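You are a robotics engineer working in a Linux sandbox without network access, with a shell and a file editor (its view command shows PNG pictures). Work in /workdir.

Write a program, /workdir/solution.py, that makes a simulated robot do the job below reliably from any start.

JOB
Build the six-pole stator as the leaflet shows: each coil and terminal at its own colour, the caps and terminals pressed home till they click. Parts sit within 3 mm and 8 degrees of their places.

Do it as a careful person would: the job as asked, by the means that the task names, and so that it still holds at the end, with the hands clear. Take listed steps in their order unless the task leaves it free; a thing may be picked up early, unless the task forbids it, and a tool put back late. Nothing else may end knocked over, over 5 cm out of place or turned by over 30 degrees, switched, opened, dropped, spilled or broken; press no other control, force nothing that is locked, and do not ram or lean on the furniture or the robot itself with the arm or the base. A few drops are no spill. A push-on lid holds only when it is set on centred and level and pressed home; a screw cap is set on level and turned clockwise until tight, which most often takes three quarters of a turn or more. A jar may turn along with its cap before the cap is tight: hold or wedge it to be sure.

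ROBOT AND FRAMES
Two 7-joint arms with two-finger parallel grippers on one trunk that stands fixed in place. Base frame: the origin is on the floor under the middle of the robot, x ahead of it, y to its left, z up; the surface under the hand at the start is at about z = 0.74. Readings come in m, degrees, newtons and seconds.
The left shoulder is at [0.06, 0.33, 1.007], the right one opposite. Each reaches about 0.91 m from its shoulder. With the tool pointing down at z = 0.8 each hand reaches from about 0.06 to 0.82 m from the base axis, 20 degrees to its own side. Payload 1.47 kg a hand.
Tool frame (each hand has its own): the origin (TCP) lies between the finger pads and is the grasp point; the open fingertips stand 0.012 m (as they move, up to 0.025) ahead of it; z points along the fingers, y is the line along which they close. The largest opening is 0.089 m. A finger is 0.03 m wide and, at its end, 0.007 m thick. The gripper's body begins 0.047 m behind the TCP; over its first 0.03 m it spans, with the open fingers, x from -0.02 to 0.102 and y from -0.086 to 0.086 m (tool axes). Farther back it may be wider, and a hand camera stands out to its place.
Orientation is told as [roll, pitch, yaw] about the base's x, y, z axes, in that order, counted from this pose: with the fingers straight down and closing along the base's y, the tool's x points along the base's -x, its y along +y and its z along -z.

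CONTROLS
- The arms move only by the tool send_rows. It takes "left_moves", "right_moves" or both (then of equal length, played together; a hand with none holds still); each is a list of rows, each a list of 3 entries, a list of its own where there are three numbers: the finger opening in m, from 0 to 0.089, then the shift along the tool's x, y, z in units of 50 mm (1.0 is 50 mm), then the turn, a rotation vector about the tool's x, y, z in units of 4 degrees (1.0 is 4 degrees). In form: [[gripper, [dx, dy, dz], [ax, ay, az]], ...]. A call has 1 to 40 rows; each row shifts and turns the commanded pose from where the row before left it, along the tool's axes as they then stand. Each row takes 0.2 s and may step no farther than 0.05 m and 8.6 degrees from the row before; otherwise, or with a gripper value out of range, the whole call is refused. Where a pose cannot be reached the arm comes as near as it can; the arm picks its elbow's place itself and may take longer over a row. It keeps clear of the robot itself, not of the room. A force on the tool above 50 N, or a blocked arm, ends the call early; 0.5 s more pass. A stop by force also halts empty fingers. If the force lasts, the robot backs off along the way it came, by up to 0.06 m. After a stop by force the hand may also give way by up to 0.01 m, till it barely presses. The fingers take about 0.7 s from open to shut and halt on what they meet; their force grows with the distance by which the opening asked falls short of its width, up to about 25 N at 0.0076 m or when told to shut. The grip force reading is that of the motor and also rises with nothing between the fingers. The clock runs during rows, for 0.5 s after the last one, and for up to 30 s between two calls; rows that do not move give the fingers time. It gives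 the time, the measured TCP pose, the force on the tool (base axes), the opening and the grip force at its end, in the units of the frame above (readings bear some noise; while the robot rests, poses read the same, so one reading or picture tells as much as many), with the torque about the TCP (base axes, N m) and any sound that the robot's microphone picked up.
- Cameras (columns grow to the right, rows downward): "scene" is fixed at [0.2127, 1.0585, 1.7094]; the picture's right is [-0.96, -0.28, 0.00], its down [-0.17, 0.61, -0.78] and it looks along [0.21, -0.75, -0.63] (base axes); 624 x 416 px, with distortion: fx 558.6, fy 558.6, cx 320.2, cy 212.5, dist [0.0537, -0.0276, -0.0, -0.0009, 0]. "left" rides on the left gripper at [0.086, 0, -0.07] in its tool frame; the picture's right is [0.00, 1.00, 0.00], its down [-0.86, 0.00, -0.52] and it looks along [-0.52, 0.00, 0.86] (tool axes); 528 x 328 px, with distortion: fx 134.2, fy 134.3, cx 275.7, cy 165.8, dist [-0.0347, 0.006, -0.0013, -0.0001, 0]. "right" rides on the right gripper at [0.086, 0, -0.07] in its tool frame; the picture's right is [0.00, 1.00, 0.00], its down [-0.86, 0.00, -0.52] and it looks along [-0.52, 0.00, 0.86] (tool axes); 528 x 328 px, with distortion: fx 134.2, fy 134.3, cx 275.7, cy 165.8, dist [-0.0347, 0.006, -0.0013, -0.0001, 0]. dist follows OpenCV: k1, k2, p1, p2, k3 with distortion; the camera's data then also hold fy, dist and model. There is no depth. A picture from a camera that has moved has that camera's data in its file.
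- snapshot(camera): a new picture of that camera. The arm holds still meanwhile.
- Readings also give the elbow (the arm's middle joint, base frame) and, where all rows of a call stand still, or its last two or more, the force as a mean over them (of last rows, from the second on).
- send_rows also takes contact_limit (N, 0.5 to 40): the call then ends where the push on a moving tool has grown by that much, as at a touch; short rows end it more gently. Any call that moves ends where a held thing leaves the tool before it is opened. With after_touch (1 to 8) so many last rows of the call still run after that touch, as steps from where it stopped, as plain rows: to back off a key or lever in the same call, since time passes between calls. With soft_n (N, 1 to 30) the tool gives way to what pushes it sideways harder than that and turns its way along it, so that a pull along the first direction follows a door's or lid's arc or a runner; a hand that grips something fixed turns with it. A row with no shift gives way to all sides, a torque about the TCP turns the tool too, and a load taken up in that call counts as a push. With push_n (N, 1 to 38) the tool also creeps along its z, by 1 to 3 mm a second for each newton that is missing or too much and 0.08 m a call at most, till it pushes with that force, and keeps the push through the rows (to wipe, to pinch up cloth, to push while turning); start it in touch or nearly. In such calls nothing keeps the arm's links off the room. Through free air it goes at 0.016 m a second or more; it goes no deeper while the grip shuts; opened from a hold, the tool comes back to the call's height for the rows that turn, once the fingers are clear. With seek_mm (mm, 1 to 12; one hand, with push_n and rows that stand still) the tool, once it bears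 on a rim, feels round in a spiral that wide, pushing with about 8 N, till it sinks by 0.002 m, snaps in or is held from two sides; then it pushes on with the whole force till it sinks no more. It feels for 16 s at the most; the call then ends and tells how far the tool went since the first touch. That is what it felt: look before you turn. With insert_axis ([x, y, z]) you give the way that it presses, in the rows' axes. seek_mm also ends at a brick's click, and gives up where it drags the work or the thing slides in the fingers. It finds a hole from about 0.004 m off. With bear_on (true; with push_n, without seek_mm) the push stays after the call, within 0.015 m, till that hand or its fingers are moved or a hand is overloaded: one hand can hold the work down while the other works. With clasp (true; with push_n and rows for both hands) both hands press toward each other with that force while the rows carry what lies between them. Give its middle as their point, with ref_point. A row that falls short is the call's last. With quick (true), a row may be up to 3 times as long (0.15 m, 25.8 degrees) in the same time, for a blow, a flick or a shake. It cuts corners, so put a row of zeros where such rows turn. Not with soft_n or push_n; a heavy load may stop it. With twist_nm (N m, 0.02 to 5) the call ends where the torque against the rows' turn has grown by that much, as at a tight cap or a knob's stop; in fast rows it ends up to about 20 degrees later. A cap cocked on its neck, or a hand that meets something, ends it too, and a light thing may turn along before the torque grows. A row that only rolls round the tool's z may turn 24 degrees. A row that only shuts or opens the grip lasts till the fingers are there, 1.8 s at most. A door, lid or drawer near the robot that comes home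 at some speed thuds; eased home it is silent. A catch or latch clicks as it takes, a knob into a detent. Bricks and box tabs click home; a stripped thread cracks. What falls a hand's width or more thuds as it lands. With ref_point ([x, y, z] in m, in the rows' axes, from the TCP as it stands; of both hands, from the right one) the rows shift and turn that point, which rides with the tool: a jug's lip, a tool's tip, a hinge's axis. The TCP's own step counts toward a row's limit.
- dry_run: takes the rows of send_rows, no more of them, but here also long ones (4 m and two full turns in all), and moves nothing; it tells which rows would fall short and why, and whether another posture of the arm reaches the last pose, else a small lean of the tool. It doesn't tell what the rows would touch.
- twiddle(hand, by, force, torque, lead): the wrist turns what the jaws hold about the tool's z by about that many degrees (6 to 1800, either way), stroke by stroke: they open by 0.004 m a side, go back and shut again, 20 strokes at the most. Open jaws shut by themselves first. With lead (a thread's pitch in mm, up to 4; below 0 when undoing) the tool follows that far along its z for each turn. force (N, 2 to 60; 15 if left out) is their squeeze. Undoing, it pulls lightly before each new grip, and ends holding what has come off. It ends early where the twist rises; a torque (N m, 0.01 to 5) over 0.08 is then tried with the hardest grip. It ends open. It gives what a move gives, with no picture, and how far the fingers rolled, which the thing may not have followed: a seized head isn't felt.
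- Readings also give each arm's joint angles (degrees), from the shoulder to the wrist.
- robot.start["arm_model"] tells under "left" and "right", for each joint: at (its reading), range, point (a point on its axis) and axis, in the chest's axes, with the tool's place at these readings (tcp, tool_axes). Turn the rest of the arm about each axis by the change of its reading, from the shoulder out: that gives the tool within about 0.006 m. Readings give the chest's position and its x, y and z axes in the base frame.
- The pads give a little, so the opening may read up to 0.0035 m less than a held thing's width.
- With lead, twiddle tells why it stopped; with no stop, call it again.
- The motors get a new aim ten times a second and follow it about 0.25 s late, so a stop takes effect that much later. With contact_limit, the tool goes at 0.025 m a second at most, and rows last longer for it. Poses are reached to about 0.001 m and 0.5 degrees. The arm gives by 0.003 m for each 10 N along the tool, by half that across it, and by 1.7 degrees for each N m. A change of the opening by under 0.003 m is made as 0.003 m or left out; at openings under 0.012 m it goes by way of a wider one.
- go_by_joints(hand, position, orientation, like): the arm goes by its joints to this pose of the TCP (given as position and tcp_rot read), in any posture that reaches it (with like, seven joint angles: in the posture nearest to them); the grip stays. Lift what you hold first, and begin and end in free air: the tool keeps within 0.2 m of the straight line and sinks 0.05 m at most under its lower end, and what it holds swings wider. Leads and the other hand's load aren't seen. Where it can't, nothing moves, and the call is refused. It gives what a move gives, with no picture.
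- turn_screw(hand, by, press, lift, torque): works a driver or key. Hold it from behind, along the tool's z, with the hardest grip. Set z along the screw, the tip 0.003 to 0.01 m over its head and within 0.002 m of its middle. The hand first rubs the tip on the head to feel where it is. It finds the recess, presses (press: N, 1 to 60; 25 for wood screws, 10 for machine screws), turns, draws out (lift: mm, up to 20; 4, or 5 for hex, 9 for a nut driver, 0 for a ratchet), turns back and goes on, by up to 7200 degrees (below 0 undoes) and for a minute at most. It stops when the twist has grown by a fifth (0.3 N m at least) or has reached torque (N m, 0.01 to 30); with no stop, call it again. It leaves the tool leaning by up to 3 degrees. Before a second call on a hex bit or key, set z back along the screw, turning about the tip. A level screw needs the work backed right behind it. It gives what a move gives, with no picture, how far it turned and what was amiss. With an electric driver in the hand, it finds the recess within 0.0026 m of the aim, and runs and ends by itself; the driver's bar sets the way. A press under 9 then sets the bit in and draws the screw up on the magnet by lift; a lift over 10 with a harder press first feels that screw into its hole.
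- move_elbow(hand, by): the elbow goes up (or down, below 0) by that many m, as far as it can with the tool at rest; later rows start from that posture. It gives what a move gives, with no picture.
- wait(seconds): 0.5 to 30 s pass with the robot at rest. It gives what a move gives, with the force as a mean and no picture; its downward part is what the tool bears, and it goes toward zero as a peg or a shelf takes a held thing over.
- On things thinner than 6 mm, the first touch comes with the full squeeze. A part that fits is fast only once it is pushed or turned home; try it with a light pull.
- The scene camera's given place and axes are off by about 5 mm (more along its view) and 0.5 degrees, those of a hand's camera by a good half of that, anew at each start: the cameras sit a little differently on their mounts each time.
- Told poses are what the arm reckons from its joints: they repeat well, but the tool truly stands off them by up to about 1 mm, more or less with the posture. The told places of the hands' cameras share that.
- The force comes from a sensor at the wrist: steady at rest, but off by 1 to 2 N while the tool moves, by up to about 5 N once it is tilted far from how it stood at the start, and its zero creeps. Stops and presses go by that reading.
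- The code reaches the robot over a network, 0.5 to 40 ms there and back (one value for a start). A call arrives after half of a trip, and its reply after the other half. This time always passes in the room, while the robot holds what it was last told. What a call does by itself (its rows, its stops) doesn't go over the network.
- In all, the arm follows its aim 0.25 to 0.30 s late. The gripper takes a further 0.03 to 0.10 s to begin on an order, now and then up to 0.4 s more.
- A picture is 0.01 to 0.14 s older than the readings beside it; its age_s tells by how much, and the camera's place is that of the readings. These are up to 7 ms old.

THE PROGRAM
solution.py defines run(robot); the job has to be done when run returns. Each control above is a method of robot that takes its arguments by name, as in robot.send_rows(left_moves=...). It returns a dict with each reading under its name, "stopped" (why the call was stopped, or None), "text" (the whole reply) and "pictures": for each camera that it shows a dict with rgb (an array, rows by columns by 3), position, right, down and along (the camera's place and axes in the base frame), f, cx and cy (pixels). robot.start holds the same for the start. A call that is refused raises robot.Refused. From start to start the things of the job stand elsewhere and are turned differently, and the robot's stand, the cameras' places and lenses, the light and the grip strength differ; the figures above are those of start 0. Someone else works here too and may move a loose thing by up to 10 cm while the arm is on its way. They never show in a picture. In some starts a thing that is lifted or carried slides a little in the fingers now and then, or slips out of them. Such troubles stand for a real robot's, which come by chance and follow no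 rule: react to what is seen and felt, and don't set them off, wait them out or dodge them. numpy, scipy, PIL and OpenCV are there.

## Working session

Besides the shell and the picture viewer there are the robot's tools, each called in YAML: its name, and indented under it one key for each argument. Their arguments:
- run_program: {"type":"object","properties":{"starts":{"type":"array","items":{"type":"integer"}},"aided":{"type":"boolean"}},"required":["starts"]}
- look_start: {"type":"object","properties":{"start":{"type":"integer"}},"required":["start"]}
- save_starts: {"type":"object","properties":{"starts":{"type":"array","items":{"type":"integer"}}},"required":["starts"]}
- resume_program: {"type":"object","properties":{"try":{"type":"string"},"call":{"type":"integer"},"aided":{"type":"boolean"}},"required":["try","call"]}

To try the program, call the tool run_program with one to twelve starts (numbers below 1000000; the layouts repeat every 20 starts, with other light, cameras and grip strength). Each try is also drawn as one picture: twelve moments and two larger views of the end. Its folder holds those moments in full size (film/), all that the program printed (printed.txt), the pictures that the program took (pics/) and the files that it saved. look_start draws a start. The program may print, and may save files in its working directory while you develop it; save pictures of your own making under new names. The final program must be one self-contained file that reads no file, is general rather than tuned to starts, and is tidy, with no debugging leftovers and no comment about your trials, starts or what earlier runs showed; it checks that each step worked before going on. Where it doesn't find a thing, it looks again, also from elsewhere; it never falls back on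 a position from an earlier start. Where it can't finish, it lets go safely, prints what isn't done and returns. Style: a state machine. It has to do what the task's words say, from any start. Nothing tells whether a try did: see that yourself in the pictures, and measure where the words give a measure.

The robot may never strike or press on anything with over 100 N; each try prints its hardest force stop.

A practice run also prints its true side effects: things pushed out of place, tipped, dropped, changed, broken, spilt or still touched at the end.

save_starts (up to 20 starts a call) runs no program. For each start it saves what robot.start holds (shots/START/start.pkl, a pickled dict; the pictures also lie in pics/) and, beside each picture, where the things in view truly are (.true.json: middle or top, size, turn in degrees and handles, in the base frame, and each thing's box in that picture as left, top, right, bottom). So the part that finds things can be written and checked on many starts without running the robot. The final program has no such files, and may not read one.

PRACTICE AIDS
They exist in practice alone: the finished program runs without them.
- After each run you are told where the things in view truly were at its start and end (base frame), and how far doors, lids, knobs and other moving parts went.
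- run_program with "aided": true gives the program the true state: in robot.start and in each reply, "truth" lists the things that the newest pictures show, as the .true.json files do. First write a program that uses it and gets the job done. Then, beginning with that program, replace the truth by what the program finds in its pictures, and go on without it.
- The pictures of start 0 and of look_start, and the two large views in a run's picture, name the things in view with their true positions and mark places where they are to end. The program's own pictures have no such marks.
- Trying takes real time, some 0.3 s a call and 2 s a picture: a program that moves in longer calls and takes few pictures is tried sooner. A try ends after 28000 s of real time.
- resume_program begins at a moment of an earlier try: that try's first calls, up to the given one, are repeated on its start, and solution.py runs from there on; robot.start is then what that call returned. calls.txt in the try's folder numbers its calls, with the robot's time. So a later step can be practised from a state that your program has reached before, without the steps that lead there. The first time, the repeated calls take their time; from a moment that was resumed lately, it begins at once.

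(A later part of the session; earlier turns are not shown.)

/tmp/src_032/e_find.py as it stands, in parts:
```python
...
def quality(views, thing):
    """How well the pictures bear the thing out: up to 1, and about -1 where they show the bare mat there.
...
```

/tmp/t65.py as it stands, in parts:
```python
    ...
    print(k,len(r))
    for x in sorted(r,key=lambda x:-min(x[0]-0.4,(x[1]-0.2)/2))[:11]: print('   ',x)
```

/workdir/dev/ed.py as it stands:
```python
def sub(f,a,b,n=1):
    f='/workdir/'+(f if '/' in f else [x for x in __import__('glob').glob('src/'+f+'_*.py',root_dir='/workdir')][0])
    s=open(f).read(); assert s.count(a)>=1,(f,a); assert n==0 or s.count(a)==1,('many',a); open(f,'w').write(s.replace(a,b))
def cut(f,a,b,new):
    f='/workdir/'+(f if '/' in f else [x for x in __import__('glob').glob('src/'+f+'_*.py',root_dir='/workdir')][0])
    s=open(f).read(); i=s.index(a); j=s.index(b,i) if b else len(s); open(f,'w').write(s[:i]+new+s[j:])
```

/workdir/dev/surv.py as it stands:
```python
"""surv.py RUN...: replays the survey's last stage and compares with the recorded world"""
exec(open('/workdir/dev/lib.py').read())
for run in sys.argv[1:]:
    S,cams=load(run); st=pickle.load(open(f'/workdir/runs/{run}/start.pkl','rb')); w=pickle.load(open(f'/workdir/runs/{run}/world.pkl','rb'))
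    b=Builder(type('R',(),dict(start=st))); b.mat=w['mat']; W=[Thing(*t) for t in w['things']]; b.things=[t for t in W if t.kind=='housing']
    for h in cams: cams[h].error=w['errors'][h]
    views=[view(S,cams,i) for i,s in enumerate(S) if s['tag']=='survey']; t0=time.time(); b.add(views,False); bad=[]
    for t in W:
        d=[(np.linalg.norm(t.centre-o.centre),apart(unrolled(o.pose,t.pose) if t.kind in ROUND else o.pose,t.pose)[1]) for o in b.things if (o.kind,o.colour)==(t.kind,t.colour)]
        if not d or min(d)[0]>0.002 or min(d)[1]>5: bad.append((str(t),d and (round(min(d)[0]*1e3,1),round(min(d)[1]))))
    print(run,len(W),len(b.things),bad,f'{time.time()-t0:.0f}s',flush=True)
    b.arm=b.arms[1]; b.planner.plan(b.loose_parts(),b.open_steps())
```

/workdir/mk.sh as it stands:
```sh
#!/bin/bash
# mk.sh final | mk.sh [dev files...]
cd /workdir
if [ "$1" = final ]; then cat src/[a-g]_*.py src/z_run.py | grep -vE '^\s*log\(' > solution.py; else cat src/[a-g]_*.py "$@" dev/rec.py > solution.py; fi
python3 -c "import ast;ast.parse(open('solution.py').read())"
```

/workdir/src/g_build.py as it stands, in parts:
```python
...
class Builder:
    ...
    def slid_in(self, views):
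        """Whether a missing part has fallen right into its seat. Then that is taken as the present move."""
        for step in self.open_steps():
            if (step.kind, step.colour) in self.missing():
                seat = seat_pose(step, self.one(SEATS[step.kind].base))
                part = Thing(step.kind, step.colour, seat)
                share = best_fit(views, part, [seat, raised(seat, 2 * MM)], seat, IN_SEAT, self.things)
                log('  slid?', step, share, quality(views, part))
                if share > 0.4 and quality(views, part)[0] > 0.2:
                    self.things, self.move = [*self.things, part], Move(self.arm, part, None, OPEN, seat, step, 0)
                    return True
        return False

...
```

```bash
cd /workdir; sed -i "s/    for x in sorted(r,key=lambda x:-min(x\[0\]-0.4,(x\[1\]-0.2)\/2))\[:11\]: print('   ',x)/    for x in sorted(r,key=lambda x:-min(x[0]-0.4,(x[1]-0.2)\/2))[8:(35 if k=='terminal' else 16 if k=='cap' else 0)]: print('   ',x)/" /tmp/t65.py; python3 /tmp/t65.py; grep -n -B3 -A12 "shot 64$" runs/030_start196/log.txt | cut -c1-170
```

```text
terminal 35
    (0.8, 0.41, 685, 0.5, '032_208', 131, 4, 150)
    (0.47, 0.44, 705, 0.1, '032_209', 178, 4, 150)
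    (0.49, 0.29, 686, 0.2, '032_209', 160, 4, 180)
    (0.64, 0.28, 1203, -1.0, '031_206', 247, 10, 210)
    (0.82, 0.25, 670, 0.4, '032_208', 118, 4, 210)
    (0.64, 0.24, 676, -1.1, '031_206', 247, 4, 210)
    (0.31, -0.12, 606, 0.8, '031_206', 346, 4, 180)
    (0.26, -0.13, 383, -1.7, '021_161', 178, 4, 210)
    (0.27, -0.17, 440, 3.3, '021_162', 186, 4, 180)
    (0.21, -0.15, 291, -1.1, '022_185', 101, 4, 210)
    (0.33, -0.2, 568, -2.0, '021_161', 198, 4, 150)
    (0.28, -0.21, 567, -1.0, '021_161', 171, 4, 210)
    (0.31, -0.21, 236, -0.8, '031_204', 161, 4, 210)
    (0.28, -0.21, 481, 2.0, '031_206', 340, 4, 180)
    (0.26, -0.25, 189, 2.0, '022_183', 117, 4, 210)
    (0.23, -0.28, 428, -2.2, '020_132', 109, 4, 180)
    (0.24, -0.28, 1105, -1.4, '021_161', 198, 10, 150)
    (0.25, -0.31, 142, 0.2, '020_148', 101, 4, 210)
    (0.28, -0.33, 268, 3.9, '021_162', 171, 4, 210)
    (0.29, -0.33, 742, -1.7, '031_204', 161, 10, 210)
    (0.29, -0.35, 240, -1.7, '032_213', 140, 4, 210)
    (0.34, -0.37, 58, -0.9, '030_193', 131, 4, 210)
    (0.37, -0.38, 609, 2.9, '022_182', 110, 4, 210)
    (0.39, -0.38, 262, 1.8, '030_192', 101, 4, 210)
    (0.31, -0.42, 577, 3.6, '020_139', 124, 4, 210)
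    (0.36, -0.55, 178, -1.2, '021_162', 201, 4, 150)
    (0.28, -0.57, 119, -0.8, '022_191', 138, 4, 150)
cap 69
    (0.9, 0.66, 81, 0.5, '031_206', 219, 4, -112)
    (0.85, 0.58, 420, 1.2, '031_206', 219, 6, -112)
    (0.62, 0.24, 3, 0.4, '031_207', 122, 4, -112)
    (0.37, 0.54, 20, 3.7, '021_160', 147, 4, -112)
    (0.35, 0.11, 24, -0.5, '031_207', 122, 4, 112)
    (0.33, 0.11, 99, 0.4, '032_208', 89, 4, -112)
    (0.32, 0.16, 54, -1.5, '022_182', 86, 4, -112)
    (0.22, 0.55, 25, 3.3, '022_182', 86, 4, 112)
wedge 131
coil 93
ring 13
563-STATE approach ('red coil', 210)
564-   [283] send l t550 n26 [451.3 220.9 918.1] [-0.5, -0.1, -60.0] F [0.0, 0.1, 0.0] w 34.0 
565-   [284] send l t551 n2 [450.1 219.  916.6] [0.0, -0.1, -60.1] F [-0.1, 0.0, 0.0] w 34.0 
566:   [285] shot 64
567-   gone red coil           450.5   219.5   0.0 yaw  120.0 tilt   0.0 -0.4745389295143703 696.7299885038728
568-STATE search ('red coil', 210)
569-   [286] send l t559 n37 [449.7 220.  920. ] [-0.1, -0.3, 46.0] F [-0.2, 0.0, 0.0] w 88.4 
570-   [287] send l t560 n2 [450.6 220.9 919.9] [0.0, 0.2, 46.1] F [-0.2, 0.0, 0.2] w 88.4 
571-   [288] shot 65
572-   [289] send l t563 n14 [450.5 221.3 919.8] [0.2, -0.2, 136.2] F [-0.1, 0.1, -0.1] w 88.4 
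573-   [290] send l t564 n2 [449.7 220.6 920.8] [0.2, -0.2, 136.2] F [-0.1, 0.2, 0.0] w 88.4 
574-   [291] shot 66
575-   [292] send l t568 n14 [449.4 220.1 920.7] [0.0, 0.2, -134.2] F [-0.2, 0.3, 0.2] w 88.4 
576-   [293] send l t569 n2 [450.2 220.8 919.4] [0.0, 0.1, -133.8] F [-0.3, 0.1, 0.2] w 88.4 
577-   [294] shot 67
578-   [295] send l t572 n14 [449.1 221.  919.6] [-0.1, 0.1, -43.8] F [-0.1, 0.2, 0.0] w 88.4 
```

```bash
cd /workdir; cat > /tmp/e2.py <<'EOF'
exec(open('/workdir/dev/ed.py').read())
sub('g',"if share > 0.4 and quality(views, part)[0] > 0.2:","if share > 0.4 and all(np.greater(quality(views, part), (0.15, 100))):")
EOF
python3 /tmp/e2.py; ./mk.sh dev/p_late.py; timeout 300 python3 dev/surv.py 032_start211 | tail -5
```

```text
032_start211 22 22 [('leaflet', (np.float64(5.0), 0))] 22s
```

run_program:
  starts: [211,212,213,214,215,216]
  aided: true

```text
start 211: the program ran to its end; ended at 1269 s after 709 calls; force stops 0; side effects: none; picture: runs/033_start211/film.png
truly, at the start (base frame, m): yellow-topped pole coil middle [0.4, 0.141, 0.774], turned -26.0 degrees; green-topped pole coil middle [0.541, 0.322, 0.774], turned -124.0 degrees; red-topped pole coil middle [0.465, 0.413, 0.774], turned 133.0 degrees; yellow-topped pole coil middle [0.724, 0.225, 0.774], turned 31.0 degrees; green-topped pole coil middle [0.571, 0.228, 0.774], turned 153.0 degrees; red-topped pole coil middle [0.62, 0.429, 0.774], turned -44.0 degrees; cream pole wedge middle [0.843, 0.428, 0.774], turned 78.0 degrees; cream pole wedge middle [0.744, 0.127, 0.774], turned 173.0 degrees; cream pole wedge middle [0.715, 0.285, 0.774], turned 124.0 degrees; cream pole wedge middle [0.632, 0.205, 0.774], turned 148.0 degrees; cream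 pole wedge middle [0.464, 0.287, 0.774], turned -73.0 degrees; cream pole wedge middle [0.689, 0.541, 0.774], turned -34.0 degrees; black connection ring middle [0.586, -0.13, 0.747], turned -111.0 degrees; white push cap middle [0.465, -0.257, 0.747], turned 64.0 degrees; white push cap middle [0.609, -0.3, 0.747], turned 40.0 degrees; white push cap middle [0.712, -0.355, 0.747], turned 44.0 degrees
truly, at the end (base frame, m): yellow-topped pole coil middle [0.57, 0.021, 0.78], turned -90.0 degrees; green-topped pole coil middle [0.528, 0.094, 0.78], turned 150.0 degrees; red-topped pole coil middle [0.612, 0.095, 0.78], turned 30.0 degrees; yellow-topped pole coil middle [0.57, 0.119, 0.78], turned 90.0 degrees; green-topped pole coil middle [0.613, 0.046, 0.78], turned -30.0 degrees; red-topped pole coil middle [0.527, 0.046, 0.78], turned -150.0 degrees; cream pole wedge middle [0.596, 0.024, 0.78], turned -60.0 degrees; cream pole wedge middle [0.544, 0.115, 0.78], turned 121.0 degrees; cream pole wedge middle [0.595, 0.115, 0.78], turned 60.0 degrees; cream pole wedge middle [0.518, 0.07, 0.78], turned 179.0 degrees; black connection ring middle [0.581, 0.07, 0.821], turned -90.0 degrees; white push cap middle [0.542, -0.001, 0.831], turned 79.0 degrees; white push cap middle [0.542, 0.14, 0.831], turned 94.0 degrees; white push cap middle [0.646, 0.07, 0.831], turned 77.0 degrees; yellow phase terminal middle [0.524, 0.097, 0.835], turned 139.0 degrees; green phase terminal middle [0.517, 0.07, 0.835], turned 167.0 degrees
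Done.

start 212: the program ran to its end; ended at 1418 s after 766 calls; force stops 0; side effects: none; picture: runs/033_start212/film.png
truly, at the start (base frame, m): yellow-topped pole coil middle [0.34, 0.142, 0.774], turned 22.0 degrees; green-topped pole coil middle [0.364, 0.23, 0.774], turned -42.0 degrees; red-topped pole coil middle [0.273, 0.333, 0.774], turned 26.0 degrees; yellow-topped pole coil middle [0.511, 0.113, 0.774], turned 135.0 degrees; green-topped pole coil middle [0.256, 0.095, 0.774], turned 67.0 degrees; red-topped pole coil middle [0.338, 0.306, 0.774], turned -76.0 degrees; cream pole wedge middle [0.563, -0.03, 0.774], turned -153.0 degrees; cream pole wedge middle [0.512, 0.297, 0.774], turned 97.0 degrees; cream pole wedge middle [0.529, 0.236, 0.774], turned 123.0 degrees; cream pole wedge middle [0.239, 0.192, 0.774], turned -2.0 degrees; cream pole wedge middle [0.483, 0.341, 0.774], turned -19.0 degrees; cream pole wedge middle [0.575, 0.148, 0.774], turned -119.0 degrees; black connection ring middle [0.513, -0.214, 0.747], turned -85.0 degrees; white push cap middle [0.257, -0.346, 0.747], turned 171.0 degrees; white push cap middle [0.355, -0.42, 0.747], turned 26.0 degrees; white push cap middle [0.4, -0.296, 0.747], turned -80.0 degrees
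truly, at the end (base frame, m): yellow-topped pole coil middle [0.421, 0.019, 0.78], turned 90.0 degrees; green-topped pole coil middle [0.461, -0.054, 0.78], turned -29.0 degrees; red-topped pole coil middle [0.379, -0.054, 0.78], turned -150.0 degrees; yellow-topped pole coil middle [0.42, -0.078, 0.78], turned -89.0 degrees; green-topped pole coil middle [0.378, -0.006, 0.78], turned 150.0 degrees; red-topped pole coil middle [0.461, -0.006, 0.78], turned 30.0 degrees; cream pole wedge middle [0.473, -0.03, 0.78], turned 0.0 degrees; cream pole wedge middle [0.394, -0.075, 0.78], turned -119.0 degrees; cream pole wedge middle [0.369, -0.03, 0.78], turned -180.0 degrees; cream pole wedge middle [0.394, 0.015, 0.78], turned 121.0 degrees; cream pole wedge middle [0.445, -0.076, 0.78], turned -60.0 degrees; cream pole wedge middle [0.446, 0.014, 0.78], turned 60.0 degrees; black connection ring middle [0.431, -0.03, 0.821], turned -90.0 degrees; white push cap middle [0.496, -0.03, 0.831], turned -153.0 degrees; white push cap middle [0.392, 0.041, 0.831], turned 83.0 degrees; yellow phase terminal middle [0.374, -0.003, 0.835], turned 141.0 degrees
Done.

start 213: the program ran to its end; ended at 1428 s after 780 calls; force stops 0; side effects: none; picture: runs/033_start213/film.png
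truly, at the start (base frame, m): yellow-topped pole coil middle [0.306, -0.012, 0.774], turned -32.0 degrees; green-topped pole coil middle [0.495, 0.195, 0.774], turned 124.0 degrees; red-topped pole coil middle [0.436, 0.364, 0.774], turned -164.0 degrees; yellow-topped pole coil middle [0.474, 0.122, 0.774], turned 98.0 degrees; green-topped pole coil middle [0.413, 0.212, 0.774], turned -102.0 degrees; red-topped pole coil middle [0.599, 0.27, 0.774], turned 61.0 degrees; cream pole wedge middle [0.669, 0.27, 0.774], turned 142.0 degrees; cream pole wedge middle [0.617, -0.03, 0.774], turned -63.0 degrees; cream pole wedge middle [0.375, 0.093, 0.774], turned -17.0 degrees; cream pole wedge middle [0.36, -0.002, 0.774], turned -162.0 degrees; cream pole wedge middle [0.463, 0.284, 0.774], turned -125.0 degrees; cream pole wedge middle [0.293, 0.185, 0.774], turned 164.0 degrees; black connection ring middle [0.557, -0.245, 0.747], turned 107.0 degrees; white push cap middle [0.478, -0.45, 0.747], turned 147.0 degrees; white push cap middle [0.391, -0.35, 0.747], turned -26.0 degrees; white push cap middle [0.439, -0.304, 0.747], turned -95.0 degrees
truly, at the end (base frame, m): yellow-topped pole coil middle [0.47, -0.078, 0.78], turned -90.0 degrees; green-topped pole coil middle [0.511, -0.054, 0.78], turned -30.0 degrees; red-topped pole coil middle [0.428, -0.054, 0.78], turned -150.0 degrees; yellow-topped pole coil middle [0.47, 0.019, 0.78], turned 90.0 degrees; green-topped pole coil middle [0.428, -0.005, 0.78], turned 150.0 degrees; red-topped pole coil middle [0.512, -0.006, 0.78], turned 30.0 degrees; cream pole wedge middle [0.496, -0.075, 0.78], turned -61.0 degrees; cream pole wedge middle [0.495, 0.016, 0.78], turned 61.0 degrees; cream pole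 wedge middle [0.444, 0.015, 0.78], turned 120.0 degrees; cream pole wedge middle [0.522, -0.03, 0.78], turned 0.0 degrees; cream pole wedge middle [0.443, -0.076, 0.78], turned -120.0 degrees; cream pole wedge middle [0.418, -0.03, 0.78], turned 178.0 degrees; black connection ring middle [0.481, -0.03, 0.821], turned -90.0 degrees; white push cap middle [0.442, 0.04, 0.831], turned 135.0 degrees; white push cap middle [0.442, -0.101, 0.831], turned -56.0 degrees; white push cap middle [0.546, -0.03, 0.831], turned -169.0 degrees
ot(camera=self.arm.side)['pictures'][self.arm.side]
              ~~~~~~~~~~~~~~~~~~~^^^^^^^^^^^^^^^^^^^^^^
  File "solution.py", line 1848, in snapshot
    error=b.cameras[b.arm].error.copy(),held=b.held,part=b.move and (b.move.part.kind,b.move.part.colour,b.move.part.pose,b.move.grasp.tool,b.move.goal,b.move.step and tuple(b.move.step)),things=[(t.kind,t.colour,t.pose.copy()) for t in b.things]))
                                                                                                                          ^^^^^^^^^^^^^^^^^
AttributeError: 'NoneType' object has no attribute 'tool'

start 214: the program ran to its end; ended at 1454 s after 795 calls; force stops 0; side effects: none; picture: runs/033_start214/film.png
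truly, at the start (base frame, m): yellow-topped pole coil middle [0.27, 0.126, 0.774], turned 23.0 degrees; green-topped pole coil middle [0.512, 0.313, 0.774], turned 98.0 degrees; red-topped pole coil middle [0.282, 0.428, 0.774], turned 103.0 degrees; yellow-topped pole coil middle [0.456, 0.198, 0.774], turned -1.0 degrees; green-topped pole coil middle [0.262, 0.195, 0.774], turned -110.0 degrees; red-topped pole coil middle [0.326, 0.337, 0.774], turned 6.0 degrees; cream pole wedge middle [0.505, -0.045, 0.774], turned 70.0 degrees; cream pole wedge middle [0.403, 0.326, 0.774], turned 65.0 degrees; cream pole wedge middle [0.31, 0.499, 0.774], turned -98.0 degrees; cream pole wedge middle [0.559, 0.428, 0.774], turned -122.0 degrees; cream pole wedge middle [0.269, 0.323, 0.774], turned 22.0 degrees; cream pole wedge middle [0.461, 0.423, 0.774], turned -32.0 degrees; black connection ring middle [0.431, -0.167, 0.747], turned 9.0 degrees; white push cap middle [0.49, -0.365, 0.747], turned 110.0 degrees; white push cap middle [0.353, -0.304, 0.747], turned 43.0 degrees; white push cap middle [0.549, -0.307, 0.747], turned 45.0 degrees
truly, at the end (base frame, m): yellow-topped pole coil middle [0.42, 0.117, 0.78], turned 90.0 degrees; green-topped pole coil middle [0.378, 0.094, 0.78], turned 151.0 degrees; red-topped pole coil middle [0.378, 0.046, 0.78], turned -150.0 degrees; yellow-topped pole coil middle [0.42, 0.022, 0.78], turned -89.0 degrees; green-topped pole coil middle [0.461, 0.046, 0.78], turned -30.0 degrees; red-topped pole coil middle [0.462, 0.094, 0.78], turned 30.0 degrees; cream pole wedge middle [0.445, 0.115, 0.78], turned 60.0 degrees; cream pole wedge middle [0.369, 0.07, 0.78], turned 180.0 degrees; cream pole wedge middle [0.446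, 0.026, 0.78], turned -60.0 degrees; cream pole wedge middle [0.394, 0.115, 0.78], turned 121.0 degrees; black connection ring middle [0.431, 0.07, 0.821], turned -90.0 degrees; white push cap middle [0.392, 0.14, 0.831], turned 174.0 degrees; white push cap middle [0.496, 0.07, 0.831], turned 93.0 degrees; white push cap middle [0.392, -0.001, 0.831], turned -54.0 degrees; yellow phase terminal middle [0.375, 0.097, 0.835], turned -104.0 degrees; green phase terminal middle [0.368, 0.07, 0.835], turned -165.0 degrees
Done.

start 215: the program ran to its end; ended at 1636 s after 866 calls; force stops 0; side effects: none; picture: runs/033_start215/film.png
truly, at the start (base frame, m): yellow-topped pole coil middle [0.414, 0.011, 0.774], turned -84.0 degrees; green-topped pole coil middle [0.556, 0.171, 0.774], turned 95.0 degrees; red-topped pole coil middle [0.454, 0.198, 0.774], turned 157.0 degrees; yellow-topped pole coil middle [0.596, 0.08, 0.774], turned 151.0 degrees; green-topped pole coil middle [0.48, 0.135, 0.774], turned 162.0 degrees; red-topped pole coil middle [0.598, 0.255, 0.774], turned -155.0 degrees; cream pole wedge middle [0.454, 0.063, 0.774], turned 161.0 degrees; cream pole wedge middle [0.662, 0.204, 0.774], turned -59.0 degrees; cream pole wedge middle [0.682, 0.118, 0.774], turned 24.0 degrees; cream pole wedge middle [0.733, 0.052, 0.774], turned -30.0 degrees; cream pole wedge middle [0.791, 0.369, 0.774], turned 39.0 degrees; cream pole wedge middle [0.529, 0.077, 0.774], turned 148.0 degrees; black connection ring middle [0.704, -0.285, 0.747], turned 93.0 degrees; white push cap middle [0.643, -0.466, 0.747], turned -53.0 degrees; white push cap middle [0.541, -0.45, 0.747], turned -12.0 degrees; white push cap middle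 [0.579, -0.396, 0.747], turned -127.0 degrees
truly, at the end (base frame, m): yellow-topped pole coil middle [0.57, -0.129, 0.78], turned -91.0 degrees; green-topped pole coil middle [0.528, -0.056, 0.78], turned 149.0 degrees; red-topped pole coil middle [0.528, -0.105, 0.78], turned -150.0 degrees; yellow-topped pole coil middle [0.57, -0.032, 0.78], turned 89.0 degrees; green-topped pole coil middle [0.612, -0.104, 0.78], turned -30.0 degrees; red-topped pole coil middle [0.612, -0.056, 0.78], turned 30.0 degrees; cream pole wedge middle [0.596, -0.034, 0.78], turned 60.0 degrees; cream pole wedge middle [0.544, -0.036, 0.78], turned 120.0 degrees; cream pole wedge middle [0.518, -0.08, 0.78], turned -180.0 degrees; cream pole wedge middle [0.544, -0.125, 0.78], turned -119.0 degrees; cream pole wedge middle [0.597, -0.125, 0.78], turned -61.0 degrees; cream pole wedge middle [0.621, -0.08, 0.78], turned 1.0 degrees; black connection ring middle [0.581, -0.08, 0.821], turned -90.0 degrees; white push cap middle [0.542, -0.01, 0.831], turned -38.0 degrees; white push cap middle [0.646, -0.08, 0.831], turned -18.0 degrees; white push cap middle [0.542, -0.151, 0.831], turned -82.0 degrees
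Done.

start 216: the program ran to its end; ended at 1319 s after 711 calls; force stops 0; side effects: none; picture: runs/033_start216/film.png
truly, at the start (base frame, m): yellow-topped pole coil middle [0.375, 0.053, 0.774], turned -136.0 degrees; green-topped pole coil middle [0.44, 0.171, 0.774], turned -114.0 degrees; red-topped pole coil middle [0.359, 0.27, 0.774], turned 13.0 degrees; yellow-topped pole coil middle [0.507, 0.183, 0.774], turned 174.0 degrees; green-topped pole coil middle [0.432, 0.262, 0.774], turned -123.0 degrees; red-topped pole coil middle [0.467, 0.353, 0.774], turned 67.0 degrees; cream pole wedge middle [0.346, -0.086, 0.774], turned 97.0 degrees; cream pole wedge middle [0.467, 0.436, 0.774], turned -173.0 degrees; cream pole wedge middle [0.542, 0.296, 0.774], turned 137.0 degrees; cream pole wedge middle [0.617, 0.228, 0.774], turned 179.0 degrees; cream pole wedge middle [0.479, 0.108, 0.774], turned -20.0 degrees; cream pole wedge middle [0.412, 0.329, 0.774], turned -7.0 degrees; black connection ring middle [0.618, -0.232, 0.747], turned -71.0 degrees; white push cap middle [0.435, -0.372, 0.747], turned 159.0 degrees; white push cap middle [0.496, -0.331, 0.747], turned -55.0 degrees; white push cap middle [0.812, -0.231, 0.747], turned -40.0 degrees
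truly, at the end (base frame, m): yellow-topped pole coil middle [0.52, 0.019, 0.78], turned 90.0 degrees; green-topped pole coil middle [0.562, -0.054, 0.78], turned -30.0 degrees; red-topped pole coil middle [0.561, -0.006, 0.78], turned 30.0 degrees; yellow-topped pole coil middle [0.52, -0.077, 0.78], turned -90.0 degrees; green-topped pole coil middle [0.479, -0.006, 0.78], turned 150.0 degrees; red-topped pole coil middle [0.478, -0.054, 0.78], turned -150.0 degrees; cream pole wedge middle [0.546, 0.015, 0.78], turned 60.0 degrees; cream pole wedge middle [0.469, -0.03, 0.78], turned -180.0 degrees; cream pole wedge middle [0.546, -0.074, 0.78], turned -60.0 degrees; cream pole wedge middle [0.494, 0.015, 0.78], turned 119.0 degrees; cream pole wedge middle [0.572, -0.031, 0.78], turned -1.0 degrees; cream pole wedge middle [0.493, -0.075, 0.78], turned -120.0 degrees; black connection ring middle [0.531, -0.03, 0.821], turned -90.0 degrees; white push cap middle [0.492, 0.04, 0.831], turned -97.0 degrees; white push cap middle [0.492, -0.101, 0.831], turned -64.0 degrees; white push cap middle [0.596, -0.03, 0.831], turned -71.0 degrees
Done.
```

```bash
cd /workdir; sed -i 's/b.move.grasp.tool,b.move.goal/b.move.grasp and b.move.grasp.tool,b.move.goal/' dev/rec.py; for s in 211 212 213 214 215 216; do echo == $s; grep -E "FORCED|slid\?|STATE (judge|press|search|put_back|relocate)|  press " runs/033_start$s/log.txt | sed -E 's/np.float64\(([^)]*)\)/\1/g; s/([0-9]\.[0-9]{2})[0-9]+/\1/g' | grep -E -A0 "FORCED|slid\? .* 0\.[4-9][0-9]* \(0|put_back|relocate" | cut -c1-130; done; tail -60 runs/033_start213/log.txt | cut -c1-170 | head -48
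```

```text
== 211
FORCED DROP wedge [-0.1 -0.2 20.3]
--
  slid? Step(kind='wedge', colour='', angle=60) 0.75 (0.88, 781.33)
--
FORCED DROP wedge [ 0.5  0.  31.2]
--
  slid? Step(kind='wedge', colour='', angle=120) 0.76 (0.90, 761.50)
--
FORCED DROP ring [ 0.7 -0.  15.7]
--
  slid? Step(kind='ring', colour='', angle=0) 0.64 (0.51, 13610.44)
--
FORCED DROP cap [0.  0.2 5.6]
--
  slid? Step(kind='cap', colour='', angle=0) 0.80 (0.82, 545.65)
--
FORCED DROP green terminal [0.5 0.2 8.9]
--
  slid? Step(kind='terminal', colour='green', angle=180) 0.63 (0.27, 650.99)
== 212
FORCED DROP yellow coil [ 0.3 -0.4 29.8]
--
  slid? Step(kind='coil', colour='yellow', angle=270) 0.57 (0.35, 2329.75)
--
FORCED DROP red coil [ 0.5  0.2 30.9]
--
  slid? Step(kind='coil', colour='red', angle=30) 0.63 (0.46, 2360.77)
--
FORCED DROP red coil [-0.4  0.3 37.8]
--
  slid? Step(kind='coil', colour='red', angle=210) 0.65 (0.48, 2354.04)
--
FORCED DROP wedge [ 0.6 -0.3 22.7]
--
  slid? Step(kind='wedge', colour='', angle=120) 0.77 (0.88, 734.88)
--
FORCED DROP wedge [ 1.5  0.7 41.8]
--
  slid? Step(kind='wedge', colour='', angle=240) 0.76 (0.85, 736.80)
--
FORCED DROP ring [-0.3  0.  12.8]
--
  slid? Step(kind='ring', colour='', angle=0) 0.89 (0.56, 13419.09)
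--
FORCED DROP cap [0.1 0.1 4.9]
--
  slid? Step(kind='cap', colour='', angle=112) 0.79 (0.79, 557.05)
--
FORCED DROP cap [-0.3  1.   7.8]
--
  slid? Step(kind='cap', colour='', angle=-112) 0.74 (0.76, 556.48)
--
FORCED DROP red terminal [ 0.2  0.  13.7]
--
  slid? Step(kind='terminal', colour='red', angle=210) 0.69 (0.24, 679.12)
== 213
FORCED DROP wedge [ 0.1 -0.2 15.9]
--
  slid? Step(kind='wedge', colour='', angle=120) 0.77 (0.84, 754.91)
--
FORCED DROP wedge [ 0.6  0.6 23.3]
--
  slid? Step(kind='wedge', colour='', angle=180) 0.85 (0.80, 751.97)
--
FORCED DROP wedge [ 0.6  0.2 29.4]
--
  slid? Step(kind='wedge', colour='', angle=240) 0.75 (0.83, 770.15)
--
FORCED DROP cap [ 0.1 -0.7  6.4]
--
  slid? Step(kind='cap', colour='', angle=-112) 0.71 (0.75, 560.63)
--
STATE put_back ('red terminal', 210)
STATE relocate ('red terminal', None)
STATE put_back ('red terminal', 210)
STATE relocate ('red terminal', None)
--
FORCED DROP yellow terminal [ 0.2 -0.  15.2]
--
  slid? Step(kind='terminal', colour='yellow', angle=150) 0.59 (0.44, 702.80)
== 214
FORCED DROP yellow coil [-0.8 -0.3 35.2]
--
  slid? Step(kind='coil', colour='yellow', angle=90) 0.52 (0.36, 2295.62)
--
FORCED DROP green coil [ 0.1  0.1 16.8]
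--
  slid? Step(kind='coil', colour='green', angle=330) 0.51 (0.33, 2434.03)
--
FORCED DROP wedge [-0.1 -0.1 20.4]
--
  slid? Step(kind='wedge', colour='', angle=0) 0.63 (0.84, 734.92)
--
FORCED DROP cap [ 0.6 -0.4  7.1]
--
  slid? Step(kind='cap', colour='', angle=-112) 0.76 (0.78, 564.59)
--
FORCED DROP cap [-0.5 -0.1  4.8]
--
  slid? Step(kind='cap', colour='', angle=112) 0.77 (0.80, 564.13)
--
FORCED DROP green terminal [-0.  -0.   6.8]
--
  slid? Step(kind='terminal', colour='green', angle=180) 0.67 (0.27, 691.37)
--
FORCED DROP yellow terminal [-0.2  0.3 12. ]
== 215
FORCED DROP yellow coil [ 0.3 -0.2 35.6]
--
  slid? Step(kind='coil', colour='yellow', angle=270) 0.57 (0.34, 2399.80)
--
FORCED DROP red coil [-0.2  0.5 13.9]
--
  slid? Step(kind='coil', colour='red', angle=30) 0.51 (0.48, 2522.31)
--
FORCED DROP wedge [-0.4  0.3 20.7]
--
  slid? Step(kind='wedge', colour='', angle=60) 0.60 (0.84, 808.97)
--
FORCED DROP wedge [ 0.4  0.  17. ]
--
  slid? Step(kind='wedge', colour='', angle=120) 0.62 (0.86, 764.69)
--
FORCED DROP wedge [ 0.  -0.6 45.6]
--
FORCED DROP ring [ 0.1  0.1 16.2]
--
  slid? Step(kind='ring', colour='', angle=0) 0.86 (0.52, 13729.88)
--
FORCED DROP cap [ 0.2 -0.1  8.1]
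--
  slid? Step(kind='cap', colour='', angle=-112) 0.73 (0.80, 573.38)
--
FORCED DROP cap [-0.5  0.2  5. ]
--
  slid? Step(kind='cap', colour='', angle=0) 0.66 (0.84, 573.82)
--
FORCED DROP green terminal [ 0.4 -0.6 11.8]
--
  slid? Step(kind='terminal', colour='green', angle=180) 0.56 (0.27, 713.97)
== 216
FORCED DROP red coil [ 0.4 -0.3 26.1]
--
  slid? Step(kind='coil', colour='red', angle=30) 0.41 (0.46, 2454.50)
--
FORCED DROP wedge [-0.6  0.1 36.8]
--
  slid? Step(kind='wedge', colour='', angle=0) 0.77 (0.66, 750.08)
--
FORCED DROP wedge [ 0.4 -0.1 29.8]
--
  slid? Step(kind='wedge', colour='', angle=60) 0.79 (0.71, 790.16)
--
FORCED DROP wedge [-0.6  0.4 36.2]
--
  slid? Step(kind='wedge', colour='', angle=300) 0.74 (0.73, 777.46)
--
FORCED DROP wedge [-0.1  1.2 30.1]
--
  slid? Step(kind='wedge', colour='', angle=240) 0.55 (0.87, 767.83)
--
FORCED DROP cap [ 0.5 -0.   7.4]
--
  slid? Step(kind='cap', colour='', angle=112) 0.85 (0.68, 556.01)
  slid? Step(kind='terminal', colour='yellow', angle=150) 0.59375 (np.float64(0.4435770152219455), np.float64(702.8074368561621))
   housing            469.7   -30.5  -0.0 yaw   -0.0 tilt   0.0
   leaflet            677.8    12.6   0.0 yaw   -1.3 tilt   0.0
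   block              349.7  -245.4   0.0 yaw    0.0 tilt   0.0
   yellow coil        469.7    16.7   6.0 yaw   90.0 tilt   0.0
   yellow coil        469.6   -77.7   6.0 yaw  -90.0 tilt   0.0
   green coil         510.5   -54.1   6.0 yaw  -30.0 tilt   0.0
   green coil         428.8    -6.9   6.0 yaw  150.0 tilt   0.0
   red coil           510.6    -6.9   6.0 yaw   30.0 tilt   0.0
   red coil           428.8   -54.1   6.0 yaw -150.0 tilt   0.0
   wedge              522.8   -30.5   6.0 yaw   -0.0 tilt   0.0
   wedge              496.3    15.5   6.0 yaw   60.0 tilt   0.0
   wedge              443.2    15.5   6.0 yaw  120.0 tilt   0.0
   wedge              416.6   -30.4   6.0 yaw  180.0 tilt   0.0
   wedge              443.1   -76.4   6.0 yaw -120.0 tilt   0.0
   wedge              496.2   -76.5   6.0 yaw  -60.0 tilt   0.0
   ring               469.7   -30.5  75.0 yaw   -0.0 tilt   0.0
   cap                545.7   -30.5  84.0 yaw   -0.0 tilt   0.0
   cap                441.2  -100.9  84.0 yaw -112.0 tilt   0.0
   cap                441.3    40.0  84.0 yaw  112.0 tilt   0.0
   red terminal       423.8   -56.9  77.0 yaw -150.0 tilt   0.0
   green terminal     416.8   -30.4  77.0 yaw  180.0 tilt   0.0
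   yellow terminal    423.9    -4.1  77.4 yaw  149.9 tilt   0.6
missing [] [ 248. -620.  936.  556.] [(array([-1.2,  0.2, -2. ]), array([0.1, 7.2, 1.2])), (array([-0.2, -0.1,  0.7]), array([ 2.5,  0.4, -1.6]))]
STATE judge ('yellow terminal', 150)
STATE press ('yellow terminal', 150)
   [770] send r t1412 n13 [424.1  -3.9 890.1] [-0.1, 0.1, -90.1] F [0.5, -0.2, -0.8] w 0.0  stops so far: 2
   [771] send r t1414 n2 [424.1  -3.6 891.5] [-0.1, 0.1, -90.1] F [0.5, 0.0, -0.8] w 0.0  stops so far: 2
   [772] send r t1416 n11 [424.1  -3.1 877.5] [-0.1, 0.1, -90.1] F [0.1, -0.2, -0.1] w 0.0 stopped in row 11 (right hand): the force on the tool change stops so far: 2
   [773] send r t1418 n5 [425.1  -2.4 877. ] [0.3, 0.2, -90.0] F [-1.9, -1.8, 12.7] w 0.0  stops so far: 2
  press 12 [ 1.2  1.6 -1.8] 0
   [774] send r t1420 n5 [425.4  -2.  876.7] [0.5, 0.4, -90.0] F [-2.8, -2.2, 19.1] w 0.0  stops so far: 2
  press 18 [ 1.5  2.  -2.1] 0
   [775] send r t1421 n5 [424.   -3.2 875.8] [0.6, 0.4, -90.1] F [-4.8, -4.4, 25.2] w 0.0  heard: snap stops so far: 2
  press 24 [ 0.1  0.8 -3. ] 1
   [776] send r t1422 n4 [421.7  -6.  901. ] [0.1, 0.3, -90.1] F [0.4, -0.1, -0.9] w 0.0  stops so far: 2
   [777] send r t1423 n2 [423.8  -2.5 916.3] [0.5, 0.3, -90.1] F [0.2, 0.0, -0.8] w 0.0  stops so far: 2
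STATE note_seated ('yellow terminal', 150)
STATE choose ('yellow terminal', 150)
STATE inspect ('yellow terminal', 150)
   [778] send r t1427 n13 [469.6 -29.5 920.7] [0.1, -0.2, -129.8] F [0.0, 0.1, -0.5] w 88.8  stops so far: 2
   [779] send r t1428 n2 [469.9 -30.7 919.6] [0.1, -0.2, -129.8] F [0.4, 0.0, -0.5] w 88.8  stops so far: 2
Traceback (most recent call last):
  File "solution.py", line 1868, in run
    STATE[0]=state.__name__; log('STATE',STATE[0],getattr(b,'move',None) and (str(b.move.part),b.move.step and b.move.step.angle)); t=_time.process_time(); state=state()
                                                                                                                                                                  ~~~~~^^
  File "solution.py", line 1783, in inspect
    views = [self.look_from(x, y, 0.92, yaw) for yaw in (-130, 130)]
```

```bash
cd /workdir; n=$(grep -n "STATE put_back" runs/033_start213/log.txt | head -1 | cut -d: -f1); sed -n "$((n-42)),$((n+2))p" runs/033_start213/log.txt | sed -E 's/np.float64\(([^)]*)\)/\1/g; s/([0-9]\.[0-9]{2})[0-9]+/\1/g' | cut -c1-175; echo; grep -nE "^STATE|  plan|  peck|  rattle|  base|  held|relocated" runs/033_start213/log.txt | awk -F: -v n=$n '$1>n && $1<n+260' | cut -c1-170| sed -E 's/np.float64\(([^)]*)\)/\1/g; s/([0-9]\.[0-9]{2})[0-9]+/\1/g' | grep -vE "STATE (choose|approach|grasp|carry|release|set_down)" | head -50
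```

```text
  base [-0.1 -0.1 -0. ] housing            469.6   -30.6  -0.0 yaw   -0.1 tilt   0.0 1.32
  check (0.49, 157.28) [0.3 0.1 2. ] [0.  0.1 0. ]
STATE judge ('cap', 112)
STATE press ('cap', 112)
   [542] send r t984 n13 [442.   39.5 878.9] [-0.4, 0.0, -120.3] F [0.3, -0.2, -0.7] w 0.0 
   [543] send r t985 n2 [440.4  40.4 878.8] [0.0, 0.3, -120.3] F [0.4, -0.2, -0.6] w 0.0 
   [544] send r t988 n12 [440.7  40.6 863.2] [0.0, 0.3, -120.3] F [0.3, -0.3, -0.4] w 0.0 stopped in row 12 (right hand): the force on the tool change
   [545] send r t990 n5 [440.6  41.  862.9] [0.4, 0.2, -120.3] F [-4.1, -3.5, 11.7] w 0.0 
  press 12 [-0.6  1.1 -0.9] 0
   [546] send r t992 n5 [440.4  40.9 862.7] [0.6, 0.6, -120.3] F [-4.1, -4.1, 18.4] w 0.0 
  press 18 [-0.8  1.  -1.1] 0
   [547] send r t993 n5 [440.4  40.9 862.3] [0.7, 1.1, -120.2] F [-2.9, -2.0, 24.5] w 0.0 
  press 24 [-0.8  1.  -1.5] 0
   [548] send r t995 n5 [439.9  40.6 861.4] [0.9, 1.3, -120.3] F [-2.4, -3.2, 30.5] w 0.0  heard: snap
  press 31 [-1.3  0.7 -2.4] 1
   [549] send r t996 n4 [436.4  35.7 879.8] [0.2, 0.3, -120.1] F [0.3, -0.2, -0.6] w 0.0 
   [550] send r t997 n2 [439.8  41.1 901.9] [1.0, 0.9, -120.0] F [0.2, -0.3, -1.1] w 0.0 
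STATE note_seated ('cap', 112)
STATE choose ('cap', 112)
  plan red terminal       416.5  -222.3   7.0 yaw   43.3 tilt  90.0 right Step(kind='terminal', colour='red', angle=210) cost 7.7 pick [   0.    45.  -136.7] goal [423.8 -56.9
STATE approach ('red terminal', 210)
   [551] send r t1001 n19 [ 371.9 -263.9  856.3] [0.2, 45.0, -136.5] F [-0.3, -0.2, -0.1] w 28.0 
   [552] send r t1002 n1 [ 371.6 -263.7  854.4] [0.2, 44.9, -136.4] F [-0.4, -0.2, -0.2] w 28.0 
   [553] send r t1003 n2 [ 373.4 -263.6  853.1] [0.2, 45.0, -136.5] F [-0.1, 0.2, -0.1] w 28.0 
   [554] shot 118
   [555] send r t1006 n11 [ 372.7 -263.9  798.5] [0.2, 45.0, -136.5] F [-0.6, -0.1, -0.1] w 28.0 
   [556] shot 119
    refined [(1.57, 0.77), (1.27, 0.6)]
  seen red terminal       415.4  -223.6   7.0 yaw   42.8 tilt  90.0 0.76 (0.80, 411.66) [1.8 0.5]
STATE grasp ('red terminal', 210)
   [557] send r t1007 n3 [ 378.8 -257.5  791.4] [0.1, 44.9, -137.0] F [-0.2, -0.3, 0.2] w 28.0 
   [558] send r t1009 n7 [ 391.8 -245.8  773.7] [0.1, 45.0, -137.0] F [-0.5, 0.0, 0.0] w 28.0 
   [559] send r t1010 n4 [ 392.6 -245.4  770.2] [0.1, 45.0, -137.0] F [-0.3, 0.1, -0.2] w 28.0 
   [560] send r t1012 n3 [ 392.5 -245.4  770.2] [0.1, 45.0, -137.5] F [-0.6, 0.0, -0.1] w 14.0 
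   [561] shot 120
  held (0.82, 307.29) (array([-1. , -0.6, -0.3]), array([ 1.1,  0. , -1.1]))
   [562] send r t1013 n4 [ 392.4 -245.7  789. ] [0.2, 45.0, -137.5] F [-0.2, -0.1, -0.6] w 14.0 
STATE carry ('red terminal', 210)
   [563] send r t1018 n36 [ 281.6 -231.   809.1] [6.5, 14.5, -81.8] F [0.1, -0.1, -0.7] w 14.0  right hand out of reach, approached as far as the arm can: row 14 (row 14: join
   [564] send r t1019 n5 [ 280.  -231.6  940.3] [6.7, 14.4, -81.8] F [0.2, 0.0, -0.8] w 14.0 
REFUSED go_by_joints it found no way there; nothing moved
   [566] send r t1024 n40 [ 432.3 -104.2  941.5] [116.6, 25.7, -39.5] F [-0.7, -0.5, 0.4] w 14.0 stopped in row 20 (right hand): the arm was blocked (forearm the right forearm
STATE put_back ('red terminal', 210)
STATE carry ('red terminal', None)
   [567] send r t1030 n26 [ 392.1 -245.8  803.8] [-0.2, 44.9, -138.8] F [-0.6, -0.4, -0.2] w 14.0  the right forearm leant on something, up to 5 N stops so far: 1

1113:STATE relocate ('red terminal', None)
1124:  relocated [0.4, 0.68, 0.21, 0.19, 0.18, 0.4, 0.68, 0.22, 0.68, np.f
1126:  plan red terminal       415.5  -224.2   7.0 yaw   42.8 tilt  90.0 right Step(kind='terminal', colour='red', angle=210) cost 10.0 pick [   0.    45.  -137.2] goal [
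1141:  held (0.78, 308.79) (array([-0.6,  0.4, -0.4]), array([ 0.8,  0. , -0.8]))
1148:STATE put_back ('red terminal', 210)
1163:STATE relocate ('red terminal', None)
1176:  relocated [0.4, 0.68, 0.2, 0.17, 0.18, 0.69, 0.69, 0.22, 0.64, np.f
1178:  plan red terminal       412.3  -222.0   7.0 yaw   42.1 tilt  90.0 right None cost 9.0 pick [   0.    30.  -137.9] goal [ 462.  -230.7  747. ] [  0.  30. -30.]
1187:STATE search ('red terminal', None)
1230:  plan red terminal       392.1  -278.5   7.0 yaw  125.4 tilt  90.0 right Step(kind='terminal', colour='red', angle=210) cost 4.6 pick [  0.   60.  -54.6] goal [423.
1247:  held (0.66, 318.53) (array([-0.1,  0.1, -0.1]), array([-0.5, -0.1,  0.3]))
1253:STATE align ('red terminal', 210)
1255:  base [-1.1  0.1 -0.1] ring               468.5   -30.4  74.9 yaw    0.0 tilt   0.0 1.09
1256:STATE insert ('red terminal', 210)
1261:  peck (-0.4, 0.0) [0.7 0.1 0.7]
1262:STATE rattle ('red terminal', 210)
1265:  rattle [0.6 1.5 0.6]
1270:STATE check ('red terminal', 210)
1273:  base [-0.9 -0.4 -0.1] ring               468.8   -30.9  74.9 yaw   -0.1 tilt   0.0 0.89
1275:STATE judge ('red terminal', 210)
1276:STATE press ('red terminal', 210)
1286:STATE note_seated ('red terminal', 210)
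1288:  plan green terminal     398.5  -150.8   7.0 yaw  147.6 tilt  90.0 right Step(kind='terminal', colour='green', angle=180) cost 6.0 pick [ -0.   60.  -32.4] goal [41
1304:  held (0.70, 320.73) (array([-0.6, -1.4,  0.2]), array([-1.1,  0. ,  0.6]))
1310:STATE align ('green terminal', 180)
1312:  base [-1.1  0.2  0. ] ring               468.6   -30.3  75.0 yaw   -0.1 tilt   0.0 1.16
1313:STATE insert ('green terminal', 180)
1317:  peck (-0.4, 0.0) [-0.  -0.6  1.5]
1318:STATE rattle ('green terminal', 180)
1321:  rattle [ 0.2  0.9 -0.2]
1326:STATE check ('green terminal', 180)
1329:  base [-1.4  0.9  0. ] ring               468.3   -29.6  75.0 yaw   -0.1 tilt   0.0 0.96
1331:STATE judge ('green terminal', 180)
1332:STATE press ('green terminal', 180)
1344:STATE note_seated ('green terminal', 180)
1346:  plan yellow terminal    324.8  -339.8   7.0 yaw  -30.0 tilt  90.0 right None cost 9.8 pick [  0.   0. -30.] goal [ 442.  -190.7  747. ] [  0.   0. 150.]
```

```bash
cd /workdir; n=$(grep -n "STATE put_back" runs/033_start213/log.txt | head -1 | cut -d: -f1); sed -n "$((n-24))p;$((n-5)),$((n+3))p;1126p;1143,1152p" runs/033_start213/log.txt | cut -c1-620; echo; grep -lE "out of reach|was blocked|REFUSED|leant" runs/0[23]*/log.txt; grep -cE "out of reach" runs/0[23]*/log.txt | grep -v ":0"
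```

```text
STATE choose ('cap', 112)
STATE carry ('red terminal', 210)
   [563] send r t1018 n36 [ 281.6 -231.   809.1] [6.5, 14.5, -81.8] F [0.1, -0.1, -0.7] w 14.0  right hand out of reach, approached as far as the arm can: row 14 (row 14: joint 6, 7 at its end (1 is at the shoulder); short by 0.006 m and 5.0 degrees)
   [564] send r t1019 n5 [ 280.  -231.6  940.3] [6.7, 14.4, -81.8] F [0.2, 0.0, -0.8] w 14.0 
REFUSED go_by_joints it found no way there; nothing moved
   [566] send r t1024 n40 [ 432.3 -104.2  941.5] [116.6, 25.7, -39.5] F [-0.7, -0.5, 0.4] w 14.0 stopped in row 20 (right hand): the arm was blocked (forearm the right forearm leant on something, up to 25 N stops so far: 1
STATE put_back ('red terminal', 210)
STATE carry ('red terminal', None)
   [567] send r t1030 n26 [ 392.1 -245.8  803.8] [-0.2, 44.9, -138.8] F [-0.6, -0.4, -0.2] w 14.0  the right forearm leant on something, up to 5 N stops so far: 1
   [568] send r t1031 n5 [ 392.2 -245.1  940. ] [-0.1, 44.8, -138.6] F [-0.2, 0.0, -0.2] w 14.0  stops so far: 1
  plan red terminal       415.5  -224.2   7.0 yaw   42.8 tilt  90.0 right Step(kind='terminal', colour='red', angle=210) cost 10.0 pick [   0.    45.  -137.2] goal [423.8 -56.9 817. ] [  0. -45.  30.]
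STATE carry ('red terminal', 210)
   [597] send r t1096 n36 [ 280.3 -223.8  807.2] [8.0, 14.8, -80.1] F [0.1, 0.4, -0.8] w 14.0  right hand out of reach, approached as far as the arm can: row 14 (row 14: joint 6, 7 at its end (1 is at the shoulder); short by 0.006 m and 5.0 degrees) stops so far: 1
   [598] send r t1097 n5 [ 280.5 -224.3  940.8] [8.1, 15.0, -80.0] F [-0.2, 0.1, -0.8] w 14.0  stops so far: 1
REFUSED go_by_joints it found no way there; nothing moved
   [600] send r t1102 n40 [427.7 -96.1 939. ] [115.8, 23.9, -39.1] F [-0.6, -0.3, 0.7] w 13.7 stopped in row 20 (right hand): the arm was blocked; the com the right forearm leant on something, up to 40 N stops so far: 2
STATE put_back ('red terminal', 210)
STATE carry ('red terminal', None)
   [601] send r t1108 n27 [ 389.3 -242.9  803.5] [0.2, 45.3, -138.8] F [-0.6, -0.6, 0.0] w 13.7  stops so far: 2
   [602] send r t1109 n5 [ 390.  -242.4  940.6] [0.1, 44.9, -139.0] F [-0.5, -0.4, -0.5] w 13.7  stops so far: 2
REFUSED go_by_joints it found no way there; nothing moved

runs/020_start133/log.txt
runs/020_start137/log.txt
runs/022_start181/log.txt
runs/022_start182/log.txt
runs/022_start185/log.txt
runs/022_start186/log.txt
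runs/030_start192/log.txt
runs/030_start193/log.txt
runs/030_start199/log.txt
runs/031_start206/log.txt
runs/032_start213/log.txt
runs/033_start211/log.txt
runs/033_start212/log.txt
runs/033_start213/log.txt
runs/020_start133/log.txt:1
runs/022_start181/log.txt:1
runs/022_start185/log.txt:1
runs/022_start186/log.txt:1
runs/030_start193/log.txt:3
runs/030_start199/log.txt:3
runs/031_start206/log.txt:1
runs/032_start213/log.txt:8
runs/033_start211/log.txt:1
runs/033_start213/log.txt:5
```

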